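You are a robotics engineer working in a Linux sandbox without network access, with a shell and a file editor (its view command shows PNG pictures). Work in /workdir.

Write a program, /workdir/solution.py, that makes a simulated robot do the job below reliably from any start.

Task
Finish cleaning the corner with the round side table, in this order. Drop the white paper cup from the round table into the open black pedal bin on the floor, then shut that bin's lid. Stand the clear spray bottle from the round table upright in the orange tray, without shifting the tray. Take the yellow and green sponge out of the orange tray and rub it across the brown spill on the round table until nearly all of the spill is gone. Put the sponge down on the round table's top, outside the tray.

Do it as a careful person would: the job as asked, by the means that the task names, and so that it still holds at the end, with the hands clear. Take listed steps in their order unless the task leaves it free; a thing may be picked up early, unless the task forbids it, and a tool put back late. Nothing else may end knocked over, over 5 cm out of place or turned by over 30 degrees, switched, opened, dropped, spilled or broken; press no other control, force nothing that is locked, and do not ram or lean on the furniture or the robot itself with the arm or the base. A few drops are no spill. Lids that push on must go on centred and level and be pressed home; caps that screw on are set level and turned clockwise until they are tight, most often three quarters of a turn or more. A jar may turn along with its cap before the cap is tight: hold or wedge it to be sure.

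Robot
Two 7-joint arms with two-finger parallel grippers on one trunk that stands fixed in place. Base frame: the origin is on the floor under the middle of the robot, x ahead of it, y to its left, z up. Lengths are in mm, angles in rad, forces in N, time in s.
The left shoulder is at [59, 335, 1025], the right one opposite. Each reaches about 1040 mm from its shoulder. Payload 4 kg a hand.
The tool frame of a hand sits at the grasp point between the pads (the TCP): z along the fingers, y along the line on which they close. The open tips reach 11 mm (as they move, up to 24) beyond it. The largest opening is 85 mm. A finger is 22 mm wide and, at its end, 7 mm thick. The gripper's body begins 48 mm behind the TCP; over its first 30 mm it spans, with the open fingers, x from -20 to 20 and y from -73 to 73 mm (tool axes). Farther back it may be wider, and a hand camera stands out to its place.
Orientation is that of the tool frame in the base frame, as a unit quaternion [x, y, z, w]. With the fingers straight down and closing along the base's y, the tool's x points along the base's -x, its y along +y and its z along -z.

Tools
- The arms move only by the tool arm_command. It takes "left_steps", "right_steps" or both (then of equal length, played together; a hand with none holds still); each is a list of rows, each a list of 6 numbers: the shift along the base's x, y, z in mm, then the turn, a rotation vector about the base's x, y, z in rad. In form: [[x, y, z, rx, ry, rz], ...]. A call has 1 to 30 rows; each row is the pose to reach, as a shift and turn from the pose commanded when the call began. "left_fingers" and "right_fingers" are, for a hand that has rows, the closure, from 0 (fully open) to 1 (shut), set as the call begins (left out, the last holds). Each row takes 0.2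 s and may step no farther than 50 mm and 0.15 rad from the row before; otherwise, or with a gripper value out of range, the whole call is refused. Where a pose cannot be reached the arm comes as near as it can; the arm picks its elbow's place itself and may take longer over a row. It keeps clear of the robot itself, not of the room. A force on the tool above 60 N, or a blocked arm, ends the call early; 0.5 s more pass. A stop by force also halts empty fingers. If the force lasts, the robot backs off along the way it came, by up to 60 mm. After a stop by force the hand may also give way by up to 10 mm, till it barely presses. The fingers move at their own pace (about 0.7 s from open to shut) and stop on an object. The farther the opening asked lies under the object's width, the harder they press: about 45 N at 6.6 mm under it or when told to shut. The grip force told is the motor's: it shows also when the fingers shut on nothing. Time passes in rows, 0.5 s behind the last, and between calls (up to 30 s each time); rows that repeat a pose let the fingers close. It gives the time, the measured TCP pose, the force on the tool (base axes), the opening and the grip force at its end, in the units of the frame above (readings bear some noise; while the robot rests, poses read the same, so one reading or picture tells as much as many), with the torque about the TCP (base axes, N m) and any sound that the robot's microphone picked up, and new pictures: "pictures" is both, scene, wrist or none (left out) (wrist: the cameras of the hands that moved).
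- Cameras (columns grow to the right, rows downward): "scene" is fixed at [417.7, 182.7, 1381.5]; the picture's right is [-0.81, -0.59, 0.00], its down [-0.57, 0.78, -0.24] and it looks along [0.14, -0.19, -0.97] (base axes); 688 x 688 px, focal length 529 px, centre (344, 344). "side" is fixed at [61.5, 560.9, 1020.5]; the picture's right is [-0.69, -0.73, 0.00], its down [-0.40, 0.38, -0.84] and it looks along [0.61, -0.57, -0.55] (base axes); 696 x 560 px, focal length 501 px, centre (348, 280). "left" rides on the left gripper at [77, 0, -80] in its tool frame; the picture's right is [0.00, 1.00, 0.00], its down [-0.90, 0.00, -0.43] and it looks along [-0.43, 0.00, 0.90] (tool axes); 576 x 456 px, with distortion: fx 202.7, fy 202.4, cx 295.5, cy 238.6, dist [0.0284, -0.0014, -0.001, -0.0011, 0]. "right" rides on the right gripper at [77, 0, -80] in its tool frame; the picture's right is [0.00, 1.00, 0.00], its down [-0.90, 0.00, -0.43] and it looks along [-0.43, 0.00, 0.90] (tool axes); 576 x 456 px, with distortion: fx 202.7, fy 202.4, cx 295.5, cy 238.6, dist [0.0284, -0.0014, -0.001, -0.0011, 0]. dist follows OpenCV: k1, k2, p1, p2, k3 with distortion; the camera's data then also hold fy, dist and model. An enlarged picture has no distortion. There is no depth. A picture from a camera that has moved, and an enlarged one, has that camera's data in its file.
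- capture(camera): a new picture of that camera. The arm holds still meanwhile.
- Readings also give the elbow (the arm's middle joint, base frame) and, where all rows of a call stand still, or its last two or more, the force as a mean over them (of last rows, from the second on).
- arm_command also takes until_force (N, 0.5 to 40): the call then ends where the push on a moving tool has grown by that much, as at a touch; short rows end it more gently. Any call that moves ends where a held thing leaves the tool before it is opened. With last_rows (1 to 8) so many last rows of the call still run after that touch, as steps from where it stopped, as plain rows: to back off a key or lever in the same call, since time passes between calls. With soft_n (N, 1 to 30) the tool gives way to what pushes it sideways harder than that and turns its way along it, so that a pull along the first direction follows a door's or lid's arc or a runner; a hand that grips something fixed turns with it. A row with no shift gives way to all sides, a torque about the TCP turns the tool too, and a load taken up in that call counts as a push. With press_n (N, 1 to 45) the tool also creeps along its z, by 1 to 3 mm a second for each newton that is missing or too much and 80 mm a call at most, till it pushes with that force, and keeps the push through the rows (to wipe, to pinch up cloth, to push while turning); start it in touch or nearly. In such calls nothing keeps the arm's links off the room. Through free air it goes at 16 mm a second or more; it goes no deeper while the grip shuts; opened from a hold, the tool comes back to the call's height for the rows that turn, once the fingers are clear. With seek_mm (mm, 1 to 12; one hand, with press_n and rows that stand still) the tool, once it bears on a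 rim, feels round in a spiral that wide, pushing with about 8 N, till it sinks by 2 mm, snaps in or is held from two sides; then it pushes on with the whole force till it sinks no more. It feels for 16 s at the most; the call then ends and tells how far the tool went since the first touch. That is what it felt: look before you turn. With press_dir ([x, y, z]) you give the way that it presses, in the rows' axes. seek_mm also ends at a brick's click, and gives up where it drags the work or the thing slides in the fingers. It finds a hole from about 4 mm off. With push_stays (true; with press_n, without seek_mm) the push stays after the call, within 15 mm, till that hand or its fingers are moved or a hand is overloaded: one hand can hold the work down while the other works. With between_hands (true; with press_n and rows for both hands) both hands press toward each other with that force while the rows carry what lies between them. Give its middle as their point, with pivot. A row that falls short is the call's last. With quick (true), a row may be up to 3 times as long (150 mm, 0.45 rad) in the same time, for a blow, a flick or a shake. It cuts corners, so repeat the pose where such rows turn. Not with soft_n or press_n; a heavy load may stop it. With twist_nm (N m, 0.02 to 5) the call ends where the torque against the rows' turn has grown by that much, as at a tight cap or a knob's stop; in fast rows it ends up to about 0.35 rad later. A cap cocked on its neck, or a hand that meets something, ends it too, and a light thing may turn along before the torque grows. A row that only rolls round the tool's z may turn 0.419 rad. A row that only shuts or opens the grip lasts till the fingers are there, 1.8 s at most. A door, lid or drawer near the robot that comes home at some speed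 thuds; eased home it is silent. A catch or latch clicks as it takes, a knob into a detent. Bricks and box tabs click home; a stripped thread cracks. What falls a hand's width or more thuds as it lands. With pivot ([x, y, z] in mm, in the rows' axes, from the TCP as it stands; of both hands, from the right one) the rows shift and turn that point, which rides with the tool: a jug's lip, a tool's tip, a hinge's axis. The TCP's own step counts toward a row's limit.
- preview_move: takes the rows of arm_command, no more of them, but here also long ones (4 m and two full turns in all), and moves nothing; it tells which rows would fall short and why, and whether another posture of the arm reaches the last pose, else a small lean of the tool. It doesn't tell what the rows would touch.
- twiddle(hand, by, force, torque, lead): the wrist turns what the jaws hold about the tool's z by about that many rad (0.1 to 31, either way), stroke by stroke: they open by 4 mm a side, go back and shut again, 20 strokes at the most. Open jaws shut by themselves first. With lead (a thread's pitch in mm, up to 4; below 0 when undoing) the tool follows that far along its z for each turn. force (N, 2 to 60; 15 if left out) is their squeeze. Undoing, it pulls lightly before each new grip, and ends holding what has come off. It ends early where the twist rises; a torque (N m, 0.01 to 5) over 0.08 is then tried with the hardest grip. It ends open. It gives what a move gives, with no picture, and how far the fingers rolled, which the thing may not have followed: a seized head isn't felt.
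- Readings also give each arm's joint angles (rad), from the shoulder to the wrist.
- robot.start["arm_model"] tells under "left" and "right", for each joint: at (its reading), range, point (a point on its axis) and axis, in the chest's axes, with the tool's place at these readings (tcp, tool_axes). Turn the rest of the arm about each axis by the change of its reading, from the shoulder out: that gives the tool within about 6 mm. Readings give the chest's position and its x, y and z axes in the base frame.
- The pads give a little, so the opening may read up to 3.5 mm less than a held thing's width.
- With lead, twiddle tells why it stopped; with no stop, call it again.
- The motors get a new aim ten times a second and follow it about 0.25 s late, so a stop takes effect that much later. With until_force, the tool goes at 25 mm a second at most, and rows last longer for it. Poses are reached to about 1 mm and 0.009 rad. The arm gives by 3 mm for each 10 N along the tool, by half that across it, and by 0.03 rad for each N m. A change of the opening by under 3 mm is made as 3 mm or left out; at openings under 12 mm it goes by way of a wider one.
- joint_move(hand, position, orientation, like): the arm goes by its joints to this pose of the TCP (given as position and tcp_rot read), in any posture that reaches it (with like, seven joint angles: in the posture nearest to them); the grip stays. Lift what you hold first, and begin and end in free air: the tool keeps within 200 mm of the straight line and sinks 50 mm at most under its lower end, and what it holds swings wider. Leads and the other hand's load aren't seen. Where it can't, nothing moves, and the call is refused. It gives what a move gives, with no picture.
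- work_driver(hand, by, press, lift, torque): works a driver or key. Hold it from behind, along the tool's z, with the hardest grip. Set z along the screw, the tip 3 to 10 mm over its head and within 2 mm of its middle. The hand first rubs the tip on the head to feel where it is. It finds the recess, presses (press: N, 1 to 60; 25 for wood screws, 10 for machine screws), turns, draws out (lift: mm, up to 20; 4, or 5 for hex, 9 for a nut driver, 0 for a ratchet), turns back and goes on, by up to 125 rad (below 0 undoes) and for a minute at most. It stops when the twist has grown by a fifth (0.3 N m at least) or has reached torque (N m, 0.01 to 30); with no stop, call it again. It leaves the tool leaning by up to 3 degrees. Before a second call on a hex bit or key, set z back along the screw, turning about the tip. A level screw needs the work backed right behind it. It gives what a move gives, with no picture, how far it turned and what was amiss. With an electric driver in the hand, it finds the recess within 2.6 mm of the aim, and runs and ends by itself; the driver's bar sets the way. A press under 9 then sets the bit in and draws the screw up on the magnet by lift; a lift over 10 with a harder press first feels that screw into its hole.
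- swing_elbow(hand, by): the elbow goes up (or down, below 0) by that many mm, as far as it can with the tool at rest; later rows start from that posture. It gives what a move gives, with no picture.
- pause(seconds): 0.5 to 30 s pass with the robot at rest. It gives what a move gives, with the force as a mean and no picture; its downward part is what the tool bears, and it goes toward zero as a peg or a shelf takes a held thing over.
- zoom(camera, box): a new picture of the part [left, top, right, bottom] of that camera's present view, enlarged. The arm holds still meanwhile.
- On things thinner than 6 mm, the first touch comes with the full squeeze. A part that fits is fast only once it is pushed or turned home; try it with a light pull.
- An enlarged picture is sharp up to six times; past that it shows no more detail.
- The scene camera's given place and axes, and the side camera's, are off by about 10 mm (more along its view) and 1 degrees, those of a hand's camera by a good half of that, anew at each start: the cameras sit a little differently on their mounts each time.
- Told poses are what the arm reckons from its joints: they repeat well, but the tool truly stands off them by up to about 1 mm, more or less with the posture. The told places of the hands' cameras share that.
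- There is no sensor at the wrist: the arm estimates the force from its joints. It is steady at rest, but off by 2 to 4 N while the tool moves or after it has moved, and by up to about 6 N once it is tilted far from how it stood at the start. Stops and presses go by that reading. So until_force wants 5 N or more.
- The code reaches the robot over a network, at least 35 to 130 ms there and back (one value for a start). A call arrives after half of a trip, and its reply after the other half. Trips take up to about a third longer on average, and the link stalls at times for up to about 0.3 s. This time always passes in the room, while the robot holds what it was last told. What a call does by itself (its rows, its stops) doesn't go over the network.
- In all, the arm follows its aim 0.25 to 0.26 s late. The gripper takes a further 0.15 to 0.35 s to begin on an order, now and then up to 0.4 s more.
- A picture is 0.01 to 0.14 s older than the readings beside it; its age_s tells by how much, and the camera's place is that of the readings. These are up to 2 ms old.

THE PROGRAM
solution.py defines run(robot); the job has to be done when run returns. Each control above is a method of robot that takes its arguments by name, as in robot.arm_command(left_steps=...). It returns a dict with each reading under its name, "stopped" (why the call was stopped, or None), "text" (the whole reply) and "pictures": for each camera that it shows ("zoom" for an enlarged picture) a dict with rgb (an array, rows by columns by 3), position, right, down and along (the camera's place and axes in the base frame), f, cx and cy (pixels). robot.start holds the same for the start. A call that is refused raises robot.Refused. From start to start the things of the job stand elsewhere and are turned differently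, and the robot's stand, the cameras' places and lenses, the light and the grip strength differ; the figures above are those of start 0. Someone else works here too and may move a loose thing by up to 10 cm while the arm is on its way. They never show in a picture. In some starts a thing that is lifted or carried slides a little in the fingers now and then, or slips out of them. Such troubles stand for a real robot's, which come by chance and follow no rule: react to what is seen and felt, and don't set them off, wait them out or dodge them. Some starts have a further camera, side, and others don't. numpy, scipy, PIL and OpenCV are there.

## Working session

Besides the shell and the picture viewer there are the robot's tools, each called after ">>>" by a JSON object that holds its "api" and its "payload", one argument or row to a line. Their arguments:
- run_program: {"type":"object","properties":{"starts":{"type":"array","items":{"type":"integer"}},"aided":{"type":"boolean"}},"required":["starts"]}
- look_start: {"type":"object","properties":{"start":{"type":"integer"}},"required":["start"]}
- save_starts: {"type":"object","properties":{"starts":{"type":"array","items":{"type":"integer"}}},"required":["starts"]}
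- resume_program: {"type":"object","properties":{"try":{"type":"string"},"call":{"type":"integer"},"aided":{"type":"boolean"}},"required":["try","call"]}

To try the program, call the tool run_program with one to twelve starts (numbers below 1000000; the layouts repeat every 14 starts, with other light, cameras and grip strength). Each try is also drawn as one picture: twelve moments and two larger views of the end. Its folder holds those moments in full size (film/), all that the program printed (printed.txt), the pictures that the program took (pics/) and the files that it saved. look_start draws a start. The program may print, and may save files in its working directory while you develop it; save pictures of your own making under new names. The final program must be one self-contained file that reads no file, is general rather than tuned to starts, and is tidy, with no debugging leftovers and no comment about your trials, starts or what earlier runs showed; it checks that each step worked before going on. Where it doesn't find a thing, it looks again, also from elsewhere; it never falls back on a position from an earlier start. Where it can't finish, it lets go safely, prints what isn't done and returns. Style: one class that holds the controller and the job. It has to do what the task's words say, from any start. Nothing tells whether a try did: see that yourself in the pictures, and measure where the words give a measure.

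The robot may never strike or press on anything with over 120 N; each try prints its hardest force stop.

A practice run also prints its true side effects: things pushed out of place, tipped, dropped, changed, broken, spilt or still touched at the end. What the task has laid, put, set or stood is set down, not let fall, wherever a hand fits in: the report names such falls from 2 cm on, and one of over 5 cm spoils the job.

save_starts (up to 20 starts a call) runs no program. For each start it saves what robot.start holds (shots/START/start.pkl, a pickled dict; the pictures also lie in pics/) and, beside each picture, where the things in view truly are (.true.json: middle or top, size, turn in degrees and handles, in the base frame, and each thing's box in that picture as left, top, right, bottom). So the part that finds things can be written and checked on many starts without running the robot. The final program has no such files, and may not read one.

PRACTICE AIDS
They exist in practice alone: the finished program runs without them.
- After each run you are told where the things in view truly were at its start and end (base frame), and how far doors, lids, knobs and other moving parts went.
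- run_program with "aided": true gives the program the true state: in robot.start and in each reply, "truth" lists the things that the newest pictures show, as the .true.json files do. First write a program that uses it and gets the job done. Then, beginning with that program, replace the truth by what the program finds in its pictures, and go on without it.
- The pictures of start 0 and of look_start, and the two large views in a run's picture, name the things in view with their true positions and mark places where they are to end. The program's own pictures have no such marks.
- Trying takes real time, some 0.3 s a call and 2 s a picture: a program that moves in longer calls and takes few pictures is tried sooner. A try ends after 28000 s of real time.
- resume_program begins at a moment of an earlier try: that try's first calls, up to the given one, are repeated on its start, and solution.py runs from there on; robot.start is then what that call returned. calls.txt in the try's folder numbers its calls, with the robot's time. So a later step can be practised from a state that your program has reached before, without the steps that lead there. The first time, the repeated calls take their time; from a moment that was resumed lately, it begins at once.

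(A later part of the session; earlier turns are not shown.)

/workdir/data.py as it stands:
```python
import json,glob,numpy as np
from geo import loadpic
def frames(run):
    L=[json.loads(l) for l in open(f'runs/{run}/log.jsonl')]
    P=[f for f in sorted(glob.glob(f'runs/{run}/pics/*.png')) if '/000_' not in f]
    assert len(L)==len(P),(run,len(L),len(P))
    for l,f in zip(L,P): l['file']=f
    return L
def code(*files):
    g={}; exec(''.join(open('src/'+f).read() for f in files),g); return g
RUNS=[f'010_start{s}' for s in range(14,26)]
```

>>> {"api": "run_program", "payload": {
  "starts": [155,157,158,159,160,161,162,163,164,165,166,226]
}}

```text
start 155: the program ran to its end; ended at 254 s after 149 calls; force stops 0; side effects: none; picture: runs/033_start155/film.png
truly, at the start (base frame, mm): used paper cup middle [586.0, -142.0, 556.0], turned -16.0 degrees; inner pail middle [536.0, 225.0, 173.0], turned -42.0 degrees; floor bin lid middle [653.0, 355.0, 427.0], turned to 98.0 degrees (shut 0.0, open 98.0); spray bottle middle [672.0, -332.0, 593.0], turned -45.0 degrees; orange tray top [800.0, -36.0, 524.0], turned -57.0 degrees; sponge middle [767.0, 14.0, 540.0]; round side table top [675.0, -220.0, 521.0], turned -45.0 degrees; clear spray bottle trigger middle [653.0, -313.0, 672.0], turned to -0.0 degrees (shut 0.0, open 20.0); spray head middle [666.0, -326.0, 618.0], turned -45.0 degrees; plastic tray middle [800.0, -36.0, 543.0], turned -57.0 degrees
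truly, at the end (base frame, mm): used paper cup middle [578.0, 223.0, 88.0], turned 6.0 degrees; inner pail middle [536.0, 225.0, 173.0], turned -42.0 degrees; floor bin lid middle [549.0, 240.0, 331.0], turned to -0.0 degrees (shut 0.0, open 98.0); spray bottle middle [875.0, -69.0, 596.0], turned -27.0 degrees; orange tray top [800.0, -36.0, 524.0], turned -57.0 degrees; sponge middle [667.0, -211.0, 537.0]; round side table top [675.0, -220.0, 521.0], turned -45.0 degrees
truly, parts that move: floor bin lid turns from 0 (shut) to 98 (open) degrees: 98 at the start, -0 to 98 on the way, -0 at the end; clear spray bottle trigger turns from 0 (shut) to 20 (open) degrees: -0 at the start, -0 to -0 on the way, -0 at the end; floor bin pail handle turns from 0 (shut) to 180 (open) degrees: -0 at the start, -0 to -0 on the way, -0 at the end; floor bin pedal turns from 0 (shut) to 10 (open) degrees: -0 at the start, -0 to -0 on the way, -0 at the end
The corner is clean.

start 157: the program ran to its end; ended at 262 s after 158 calls; force stops 0; side effects: none; picture: runs/033_start157/film.png
truly, at the start (base frame, mm): used paper cup middle [625.0, -78.0, 556.0], turned -8.0 degrees; inner pail middle [571.0, 260.0, 173.0], turned -42.0 degrees; floor bin lid middle [688.0, 390.0, 427.0], turned to 98.0 degrees (shut 0.0, open 98.0); spray bottle middle [707.0, -297.0, 593.0], turned -45.0 degrees; orange tray top [835.0, 0.0, 524.0], turned -57.0 degrees; sponge middle [802.0, 50.0, 540.0]; round side table top [710.0, -185.0, 521.0], turned -45.0 degrees; clear spray bottle trigger middle [689.0, -278.0, 672.0], turned to -0.0 degrees (shut 0.0, open 20.0); spray head middle [701.0, -291.0, 618.0], turned -45.0 degrees
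truly, at the end (base frame, mm): used paper cup middle [606.0, 256.0, 88.0], turned 11.0 degrees; inner pail middle [572.0, 260.0, 173.0], turned -42.0 degrees; floor bin lid middle [585.0, 275.0, 331.0], turned to -0.0 degrees (shut 0.0, open 98.0); spray bottle middle [915.0, -36.0, 596.0], turned -25.0 degrees; orange tray top [835.0, 0.0, 524.0], turned -57.0 degrees; sponge middle [708.0, -175.0, 537.0]; round side table top [710.0, -185.0, 521.0], turned -45.0 degrees
truly, parts that move: floor bin lid turns from 0 (shut) to 98 (open) degrees: 98 at the start, -0 to 98 on the way, -0 at the end; clear spray bottle trigger turns from 0 (shut) to 20 (open) degrees: -0 at the start, -0 to -0 on the way, -0 at the end; floor bin pail handle turns from 0 (shut) to 180 (open) degrees: -0 at the start, -0 to -0 on the way, -0 at the end; floor bin pedal turns from 0 (shut) to 10 (open) degrees: -0 at the start, -0 to -0 on the way, -0 at the end
The corner is clean.

start 158: the program ran to its end; ended at 251 s after 148 calls; force stops 0; side effects: none; picture: runs/033_start158/film.png
truly, at the start (base frame, mm): used paper cup middle [653.0, -96.0, 556.0], turned -41.0 degrees; inner pail middle [607.0, 225.0, 173.0], turned -42.0 degrees; floor bin lid middle [724.0, 355.0, 427.0], turned to 98.0 degrees (shut 0.0, open 98.0); spray bottle middle [742.0, -332.0, 593.0], turned -45.0 degrees; orange tray top [870.0, -36.0, 524.0], turned -57.0 degrees; sponge middle [838.0, 14.0, 540.0]; round side table top [745.0, -221.0, 521.0], turned -45.0 degrees; clear spray bottle trigger middle [724.0, -314.0, 672.0], turned to -0.0 degrees (shut 0.0, open 20.0); spray head middle [736.0, -326.0, 618.0], turned -45.0 degrees
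truly, at the end (base frame, mm): used paper cup middle [625.0, 215.0, 88.0], turned -8.0 degrees; inner pail middle [607.0, 224.0, 173.0], turned -42.0 degrees; floor bin lid middle [620.0, 239.0, 331.0], turned to -0.0 degrees (shut 0.0, open 98.0); spray bottle middle [868.0, -122.0, 596.0], turned -31.0 degrees; orange tray top [870.0, -36.0, 524.0], turned -57.0 degrees; sponge middle [742.0, -212.0, 537.0]; round side table top [745.0, -221.0, 521.0], turned -45.0 degrees
truly, parts that move: floor bin lid turns from 0 (shut) to 98 (open) degrees: 98 at the start, -0 to 98 on the way, -0 at the end; clear spray bottle trigger turns from 0 (shut) to 20 (open) degrees: -0 at the start, -0 to -0 on the way, -0 at the end; floor bin pail handle turns from 0 (shut) to 180 (open) degrees: -0 at the start, -0 to -0 on the way, -0 at the end; floor bin pedal turns from 0 (shut) to 10 (open) degrees: -0 at the start, -0 to -0 on the way, -0 at the end
The corner is clean.

start 159: the program ran to its end; ended at 251 s after 155 calls; force stops 0; side effects: none; picture: runs/033_start159/film.png
truly, at the start (base frame, mm): used paper cup middle [547.0, -155.0, 556.0], turned -146.0 degrees; inner pail middle [501.0, 190.0, 173.0], turned -42.0 degrees; floor bin lid middle [617.0, 320.0, 427.0], turned to 98.0 degrees (shut 0.0, open 98.0); spray bottle middle [637.0, -367.0, 593.0], turned -45.0 degrees; orange tray top [764.0, -71.0, 524.0], turned -57.0 degrees; sponge middle [732.0, -21.0, 540.0]; round side table top [639.0, -256.0, 521.0], turned -45.0 degrees; clear spray bottle trigger middle [618.0, -349.0, 672.0], turned to -0.0 degrees (shut 0.0, open 20.0); spray head middle [631.0, -361.0, 618.0], turned -45.0 degrees
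truly, at the end (base frame, mm): used paper cup middle [522.0, 166.0, 88.0], turned -93.0 degrees; inner pail middle [500.0, 190.0, 173.0], turned -42.0 degrees; floor bin lid middle [514.0, 204.0, 331.0], turned to -0.0 degrees (shut 0.0, open 98.0); spray bottle middle [763.0, -157.0, 596.0], turned 2.0 degrees; orange tray top [764.0, -71.0, 524.0], turned -57.0 degrees; sponge middle [637.0, -249.0, 537.0]; round side table top [639.0, -256.0, 521.0], turned -45.0 degrees
truly, parts that move: floor bin lid turns from 0 (shut) to 98 (open) degrees: 98 at the start, -0 to 98 on the way, -0 at the end; clear spray bottle trigger turns from 0 (shut) to 20 (open) degrees: -0 at the start, -0 to -0 on the way, -0 at the end; floor bin pail handle turns from 0 (shut) to 180 (open) degrees: -0 at the start, -0 to -0 on the way, -0 at the end; floor bin pedal turns from 0 (shut) to 10 (open) degrees: -0 at the start, -0 to -0 on the way, -0 at the end
The corner is clean.

start 160: the program ran to its end; ended at 253 s after 150 calls; force stops 0; side effects: none; picture: runs/033_start160/film.png
truly, at the start (base frame, mm): used paper cup middle [559.0, -95.0, 556.0], turned 17.0 degrees; inner pail middle [501.0, 260.0, 173.0], turned -42.0 degrees; floor bin lid middle [617.0, 390.0, 427.0], turned to 98.0 degrees (shut 0.0, open 98.0); spray bottle middle [637.0, -297.0, 593.0], turned -45.0 degrees; orange tray top [764.0, 0.0, 524.0], turned -57.0 degrees; sponge middle [732.0, 50.0, 540.0]; round side table top [639.0, -185.0, 521.0], turned -45.0 degrees; clear spray bottle trigger middle [618.0, -278.0, 672.0], turned to -0.0 degrees (shut 0.0, open 20.0); spray head middle [630.0, -291.0, 618.0], turned -45.0 degrees
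truly, at the end (base frame, mm): used paper cup middle [527.0, 242.0, 88.0], turned 51.0 degrees; inner pail middle [501.0, 260.0, 173.0], turned -42.0 degrees; floor bin lid middle [514.0, 275.0, 331.0], turned to -0.0 degrees (shut 0.0, open 98.0); spray bottle middle [760.0, -88.0, 596.0], turned -21.0 degrees; orange tray top [764.0, 0.0, 524.0], turned -57.0 degrees; sponge middle [634.0, -177.0, 537.0]; round side table top [639.0, -185.0, 521.0], turned -45.0 degrees
truly, parts that move: floor bin lid turns from 0 (shut) to 98 (open) degrees: 98 at the start, -0 to 98 on the way, -0 at the end; clear spray bottle trigger turns from 0 (shut) to 20 (open) degrees: -0 at the start, -0 to -0 on the way, -0 at the end; floor bin pail handle turns from 0 (shut) to 180 (open) degrees: -0 at the start, -0 to -0 on the way, -0 at the end; floor bin pedal turns from 0 (shut) to 10 (open) degrees: -0 at the start, -0 to -0 on the way, -0 at the end
The corner is clean.

start 161: the program ran to its end; ended at 254 s after 159 calls; force stops 0; side effects: none; picture: runs/033_start161/film.png
truly, at the start (base frame, mm): used paper cup middle [589.0, -193.0, 556.0], turned 142.0 degrees; inner pail middle [536.0, 154.0, 173.0], turned -42.0 degrees; floor bin lid middle [653.0, 284.0, 427.0], turned to 98.0 degrees (shut 0.0, open 98.0); spray bottle middle [672.0, -403.0, 593.0], turned -45.0 degrees; orange tray top [800.0, -107.0, 524.0], turned -57.0 degrees; sponge middle [767.0, -57.0, 540.0]; round side table top [675.0, -291.0, 521.0], turned -45.0 degrees; clear spray bottle trigger middle [653.0, -384.0, 672.0], turned to -0.0 degrees (shut 0.0, open 20.0); spray head middle [666.0, -397.0, 618.0], turned -45.0 degrees; plastic tray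 middle [800.0, -107.0, 543.0], turned -57.0 degrees; round side table middle [812.0, -238.0, 261.0], turned -45.0 degrees
truly, at the end (base frame, mm): used paper cup middle [558.0, 137.0, 88.0], turned -178.0 degrees; inner pail middle [536.0, 154.0, 173.0], turned -42.0 degrees; floor bin lid middle [549.0, 168.0, 331.0], turned to -0.0 degrees (shut 0.0, open 98.0); spray bottle middle [878.0, -141.0, 596.0], turned -27.0 degrees; orange tray top [800.0, -107.0, 524.0], turned -57.0 degrees; sponge middle [673.0, -285.0, 537.0]; round side table top [675.0, -291.0, 521.0], turned -45.0 degrees
truly, parts that move: floor bin lid turns from 0 (shut) to 98 (open) degrees: 98 at the start, -0 to 98 on the way, -0 at the end; clear spray bottle trigger turns from 0 (shut) to 20 (open) degrees: -0 at the start, -0 to -0 on the way, -0 at the end; floor bin pail handle turns from 0 (shut) to 180 (open) degrees: -0 at the start, -0 to -0 on the way, -0 at the end; floor bin pedal turns from 0 (shut) to 10 (open) degrees: -0 at the start, -0 to -0 on the way, -0 at the end
The corner is clean.

start 162: the program ran to its end; ended at 260 s after 155 calls; force stops 0; side effects: none; picture: runs/033_start162/film.png
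truly, at the start (base frame, mm): used paper cup middle [619.0, -90.0, 556.0], turned -32.0 degrees; inner pail middle [571.0, 260.0, 173.0], turned -42.0 degrees; floor bin lid middle [688.0, 390.0, 427.0], turned to 98.0 degrees (shut 0.0, open 98.0); spray bottle middle [707.0, -297.0, 593.0], turned -45.0 degrees; orange tray top [835.0, 0.0, 524.0], turned -57.0 degrees; sponge middle [802.0, 50.0, 540.0]; round side table top [710.0, -185.0, 521.0], turned -45.0 degrees; clear spray bottle trigger middle [689.0, -278.0, 672.0], turned to -0.0 degrees (shut 0.0, open 20.0); spray head middle [701.0, -291.0, 618.0], turned -45.0 degrees; plastic tray middle [835.0, 0.0, 543.0], turned -57.0 degrees; round side table middle [848.0, -132.0, 261.0], turned -45.0 degrees
truly, at the end (base frame, mm): used paper cup middle [606.0, 251.0, 88.0], turned -6.0 degrees; inner pail middle [571.0, 260.0, 173.0], turned -42.0 degrees; floor bin lid middle [585.0, 275.0, 331.0], turned to -0.0 degrees (shut 0.0, open 98.0); spray bottle middle [834.0, -88.0, 596.0], turned -23.0 degrees; orange tray top [835.0, 0.0, 524.0], turned -57.0 degrees; sponge middle [704.0, -179.0, 537.0]; round side table top [710.0, -185.0, 521.0], turned -45.0 degrees
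truly, parts that move: floor bin lid turns from 0 (shut) to 98 (open) degrees: 98 at the start, -0 to 98 on the way, -0 at the end; clear spray bottle trigger turns from 0 (shut) to 20 (open) degrees: -0 at the start, -0 to -0 on the way, -0 at the end; floor bin pail handle turns from 0 (shut) to 180 (open) degrees: -0 at the start, -0 to -0 on the way, -0 at the end; floor bin pedal turns from 0 (shut) to 10 (open) degrees: -0 at the start, -0 to -0 on the way, -0 at the end
The corner is clean.

start 163: the program ran to its end; ended at 255 s after 155 calls; force stops 0; side effects: none; picture: runs/033_start163/film.png
truly, at the start (base frame, mm): used paper cup middle [571.0, -165.0, 556.0], turned 141.0 degrees; inner pail middle [536.0, 225.0, 173.0], turned -42.0 degrees; floor bin lid middle [653.0, 355.0, 427.0], turned to 98.0 degrees (shut 0.0, open 98.0); spray bottle middle [672.0, -332.0, 593.0], turned -45.0 degrees; orange tray top [800.0, -36.0, 524.0], turned -57.0 degrees; sponge middle [767.0, 14.0, 540.0]; round side table top [675.0, -220.0, 521.0], turned -45.0 degrees; clear spray bottle trigger middle [653.0, -313.0, 672.0], turned to -0.0 degrees (shut 0.0, open 20.0); spray head middle [666.0, -326.0, 618.0], turned -45.0 degrees
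truly, at the end (base frame, mm): used paper cup middle [580.0, 200.0, 88.0], turned 177.0 degrees; inner pail middle [536.0, 225.0, 173.0], turned -42.0 degrees; floor bin lid middle [549.0, 240.0, 331.0], turned to -0.0 degrees (shut 0.0, open 98.0); spray bottle middle [798.0, -123.0, 596.0], turned -29.0 degrees; orange tray top [800.0, -36.0, 524.0], turned -57.0 degrees; sponge middle [663.0, -217.0, 537.0]; round side table top [675.0, -220.0, 521.0], turned -45.0 degrees
truly, parts that move: floor bin lid turns from 0 (shut) to 98 (open) degrees: 98 at the start, -0 to 98 on the way, -0 at the end; clear spray bottle trigger turns from 0 (shut) to 20 (open) degrees: -0 at the start, -0 to -0 on the way, -0 at the end; floor bin pail handle turns from 0 (shut) to 180 (open) degrees: -0 at the start, -0 to -0 on the way, -0 at the end; floor bin pedal turns from 0 (shut) to 10 (open) degrees: -0 at the start, -0 to -0 on the way, -0 at the end
The corner is clean.

start 164: the program ran to its end; ended at 244 s after 150 calls; force stops 0; side effects: none; picture: runs/033_start164/film.png
truly, at the start (base frame, mm): used paper cup middle [550.0, -114.0, 556.0], turned -143.0 degrees; inner pail middle [501.0, 260.0, 173.0], turned -42.0 degrees; floor bin lid middle [617.0, 390.0, 427.0], turned to 98.0 degrees (shut 0.0, open 98.0); spray bottle middle [637.0, -297.0, 593.0], turned -45.0 degrees; orange tray top [764.0, 0.0, 524.0], turned -57.0 degrees; sponge middle [732.0, 50.0, 540.0]; round side table top [639.0, -185.0, 521.0], turned -45.0 degrees; clear spray bottle trigger middle [618.0, -278.0, 672.0], turned to -0.0 degrees (shut 0.0, open 20.0); spray head middle [630.0, -291.0, 618.0], turned -45.0 degrees; plastic tray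 middle [764.0, 0.0, 543.0], turned -57.0 degrees
truly, at the end (base frame, mm): used paper cup middle [543.0, 264.0, 88.0], turned -104.0 degrees; inner pail middle [501.0, 260.0, 173.0], turned -42.0 degrees; floor bin lid middle [514.0, 275.0, 331.0], turned to -0.0 degrees (shut 0.0, open 98.0); spray bottle middle [761.0, -84.0, 596.0], turned -24.0 degrees; orange tray top [764.0, 0.0, 524.0], turned -57.0 degrees; sponge middle [637.0, -173.0, 537.0]; round side table top [639.0, -185.0, 521.0], turned -45.0 degrees
truly, parts that move: floor bin lid turns from 0 (shut) to 98 (open) degrees: 98 at the start, -0 to 98 on the way, -0 at the end; clear spray bottle trigger turns from 0 (shut) to 20 (open) degrees: -0 at the start, -0 to -0 on the way, -0 at the end; floor bin pail handle turns from 0 (shut) to 180 (open) degrees: -0 at the start, -0 to -0 on the way, -0 at the end; floor bin pedal turns from 0 (shut) to 10 (open) degrees: -0 at the start, -0 to -0 on the way, -0 at the end
The corner is clean.

start 165: the program ran to its end; ended at 244 s after 149 calls; force stops 0; side effects: none; picture: runs/033_start165/film.png
truly, at the start (base frame, mm): used paper cup middle [547.0, -155.0, 556.0], turned 61.0 degrees; inner pail middle [501.0, 190.0, 173.0], turned -42.0 degrees; floor bin lid middle [617.0, 320.0, 427.0], turned to 98.0 degrees (shut 0.0, open 98.0); spray bottle middle [637.0, -367.0, 593.0], turned -45.0 degrees; orange tray top [764.0, -71.0, 524.0], turned -57.0 degrees; sponge middle [732.0, -21.0, 540.0]; round side table top [639.0, -256.0, 521.0], turned -45.0 degrees; clear spray bottle trigger middle [618.0, -349.0, 672.0], turned to -0.0 degrees (shut 0.0, open 20.0); spray head middle [631.0, -361.0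, 618.0], turned -45.0 degrees; plastic tray middle [764.0, -71.0, 543.0], turned -57.0 degrees
truly, at the end (base frame, mm): used paper cup middle [548.0, 178.0, 88.0], turned 85.0 degrees; inner pail middle [501.0, 189.0, 173.0], turned -42.0 degrees; floor bin lid middle [514.0, 204.0, 331.0], turned to -0.0 degrees (shut 0.0, open 98.0); spray bottle middle [763.0, -157.0, 596.0], turned -31.0 degrees; orange tray top [764.0, -71.0, 524.0], turned -57.0 degrees; sponge middle [640.0, -246.0, 537.0]; round side table top [639.0, -256.0, 521.0], turned -45.0 degrees
truly, parts that move: floor bin lid turns from 0 (shut) to 98 (open) degrees: 98 at the start, -0 to 98 on the way, -0 at the end; clear spray bottle trigger turns from 0 (shut) to 20 (open) degrees: -0 at the start, -0 to -0 on the way, -0 at the end; floor bin pail handle turns from 0 (shut) to 180 (open) degrees: -0 at the start, -0 to -0 on the way, -0 at the end; floor bin pedal turns from 0 (shut) to 10 (open) degrees: -0 at the start, -0 to -0 on the way, -0 at the end
The corner is clean.

start 166: the program ran to its end; ended at 252 s after 149 calls; force stops 0; side effects: none; picture: runs/033_start166/film.png
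truly, at the start (base frame, mm): used paper cup middle [586.0, -189.0, 556.0], turned 71.0 degrees; inner pail middle [536.0, 154.0, 173.0], turned -42.0 degrees; floor bin lid middle [653.0, 284.0, 427.0], turned to 98.0 degrees (shut 0.0, open 98.0); spray bottle middle [672.0, -403.0, 593.0], turned -45.0 degrees; orange tray top [800.0, -106.0, 524.0], turned -57.0 degrees; sponge middle [767.0, -56.0, 540.0]; round side table top [675.0, -291.0, 521.0], turned -45.0 degrees; clear spray bottle trigger middle [653.0, -384.0, 672.0], turned to -0.0 degrees (shut 0.0, open 20.0); spray head middle [666.0, -397.0, 618.0], turned -45.0 degrees; plastic tray middle [800.0, -106.0, 543.0], turned -57.0 degrees
truly, at the end (base frame, mm): used paper cup middle [574.0, 131.0, 88.0], turned 101.0 degrees; inner pail middle [536.0, 154.0, 173.0], turned -42.0 degrees; floor bin lid middle [549.0, 169.0, 331.0], turned to -0.0 degrees (shut 0.0, open 98.0); spray bottle middle [799.0, -192.0, 596.0], turned -29.0 degrees; orange tray top [800.0, -106.0, 524.0], turned -57.0 degrees; sponge middle [672.0, -283.0, 537.0]; round side table top [675.0, -291.0, 521.0], turned -45.0 degrees
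truly, parts that move: floor bin lid turns from 0 (shut) to 98 (open) degrees: 98 at the start, -0 to 98 on the way, -0 at the end; clear spray bottle trigger turns from 0 (shut) to 20 (open) degrees: -0 at the start, -0 to -0 on the way, -0 at the end; floor bin pail handle turns from 0 (shut) to 180 (open) degrees: -0 at the start, -0 to -0 on the way, -0 at the end; floor bin pedal turns from 0 (shut) to 10 (open) degrees: -0 at the start, -0 to -0 on the way, -0 at the end
The corner is clean.

start 226: the program ran to its end; ended at 254 s after 150 calls; force stops 0; side effects: none; picture: runs/033_start226/film.png
truly, at the start (base frame, mm): used paper cup middle [772.0, -243.0, 556.0], turned -127.0 degrees; inner pail middle [571.0, 260.0, 173.0], turned -42.0 degrees; floor bin lid middle [688.0, 390.0, 427.0], turned to 98.0 degrees (shut 0.0, open 98.0); spray bottle middle [707.0, -297.0, 593.0], turned -45.0 degrees; orange tray top [835.0, -1.0, 524.0], turned -57.0 degrees; sponge middle [802.0, 50.0, 540.0]; round side table top [710.0, -185.0, 521.0], turned -45.0 degrees; clear spray bottle trigger middle [688.0, -278.0, 672.0], turned to -0.0 degrees (shut 0.0, open 20.0); spray head middle [701.0, -291.0, 618.0], turned -45.0 degrees
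truly, at the end (base frame, mm): used paper cup middle [544.0, 297.0, 88.0], turned -41.0 degrees; inner pail middle [571.0, 260.0, 173.0], turned -42.0 degrees; floor bin lid middle [585.0, 275.0, 331.0], turned to -0.0 degrees (shut 0.0, open 98.0); spray bottle middle [913.0, -34.0, 596.0], turned -22.0 degrees; orange tray top [835.0, -1.0, 524.0], turned -57.0 degrees; sponge middle [705.0, -175.0, 537.0]; round side table top [710.0, -185.0, 521.0], turned -45.0 degrees
truly, parts that move: floor bin lid turns from 0 (shut) to 98 (open) degrees: 98 at the start, -0 to 98 on the way, -0 at the end; clear spray bottle trigger turns from 0 (shut) to 20 (open) degrees: -0 at the start, -0 to -0 on the way, -0 at the end; floor bin pail handle turns from 0 (shut) to 180 (open) degrees: -0 at the start, -0 to -0 on the way, -0 at the end; floor bin pedal turns from 0 (shut) to 10 (open) degrees: -0 at the start, -0 to -0 on the way, -0 at the end
The corner is clean.
```

```bash
cd /workdir && ls && cat build.sh && wc -l src/*.py && python3 an.py 033 | tail -40
```

```text
__pycache__
an.py
build.sh
data.py
exp_lib.py
geo.py
lg.sh
mock.py
mont.py
old
pics
runs
shots
sim.py
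sim_ik.py
slid.py
solution.py
src
start0
summ.py
summ2.py
t1.py
t10.py
t11.py
t12.py
t13.py
t14.py
t15.py
t16.py
t17.py
t18.py
t19.py
t2.py
t20.py
t21.py
t22.py
t23.py
t24.py
t25.py
t26.py
t27.py
t28.py
t29.py
t3.py
t30.py
t31.py
t32.py
t33.py
t35.py
t36.py
t37.py
t4.py
t40.py
t41.py
t42.py
t43.py
t44.py
t45.py
t46.py
t47.py
t48.py
t49.py
t5.py
t6.py
t7.py
t8.py
t8b.py
t9.py
tcal.py
td2.py
tdet.py
treplay.py
v
#!/bin/bash
# ./build.sh [last file: default src/50_run.py]
cd /workdir; cat src/10_base.py src/15_see.py src/20_match.py src/22_things.py src/30_arm.py src/35_find.py src/40_job.py "${1:-src/50_run.py}" > solution.py; python3 -m py_compile solution.py
  160 src/10_base.py
  140 src/15_see.py
  119 src/20_match.py
  100 src/22_things.py
  351 src/30_arm.py
  273 src/35_find.py
  412 src/40_job.py
    4 src/50_run.py
   63 src/dev_both.py
   38 src/dev_log.py
   18 src/dev_resume.py
   25 src/dev_slip.py
   78 src/dev_truth.py
   18 src/exp_cup.py
   14 src/exp_held.py
   22 src/exp_topple.py
 1835 total
start155 heard@75.6:grip/let_go/drop_cup; miss:find_cup/None; spill[1978,1978]; spill[12,1978]
start157 MOVED:cup 58; heard@82.8:grip/let_go/drop_cup; miss:find_cup/None; miss:find_tray/right; spill[2055,2055]; spill[0,2055]
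start158 heard@74.6:grip/let_go/drop_cup; miss:find_cup/None; spill[1931,1931]; spill[0,1931]
start159 heard@72.2:grip/let_go/drop_cup; miss:find_cup/None; spill[1904,1904]; spill[0,1904]
start160 heard@75.8:grip/let_go/drop_cup; miss:find_cup/None; spill[1917,1917]; spill[0,1917]
start161 miss:find_table/None; heard@74.2:grip/let_go/drop_cup; miss:find_cup/None; spill[1915,1915]; spill[0,1915]
start162 MOVED:cup 58; heard@83.3:grip/let_go/drop_cup; miss:find_cup/None; spill[2096,2096]; spill[0,2096]
start163 MOVED:cup 70; heard@79.7:grip/let_go/drop_cup; miss:find_cup/None; spill[2407,2407]; spill[12,2407]
start164 heard@74.4:grip/let_go/drop_cup; miss:find_cup/None; spill[1921,1921]; spill[0,1921]
start165 heard@73.4:grip/let_go/drop_cup; miss:find_cup/None; spill[1872,1872]; spill[0,1872]
start166 heard@75.4:grip/let_go/drop_cup; miss:find_cup/None; spill[1908,1908]; spill[0,1908]
start226 heard@77.2:grip/let_go/drop_cup; miss:find_cup/None; spill[1892,1892]; spill[0,1892]
```

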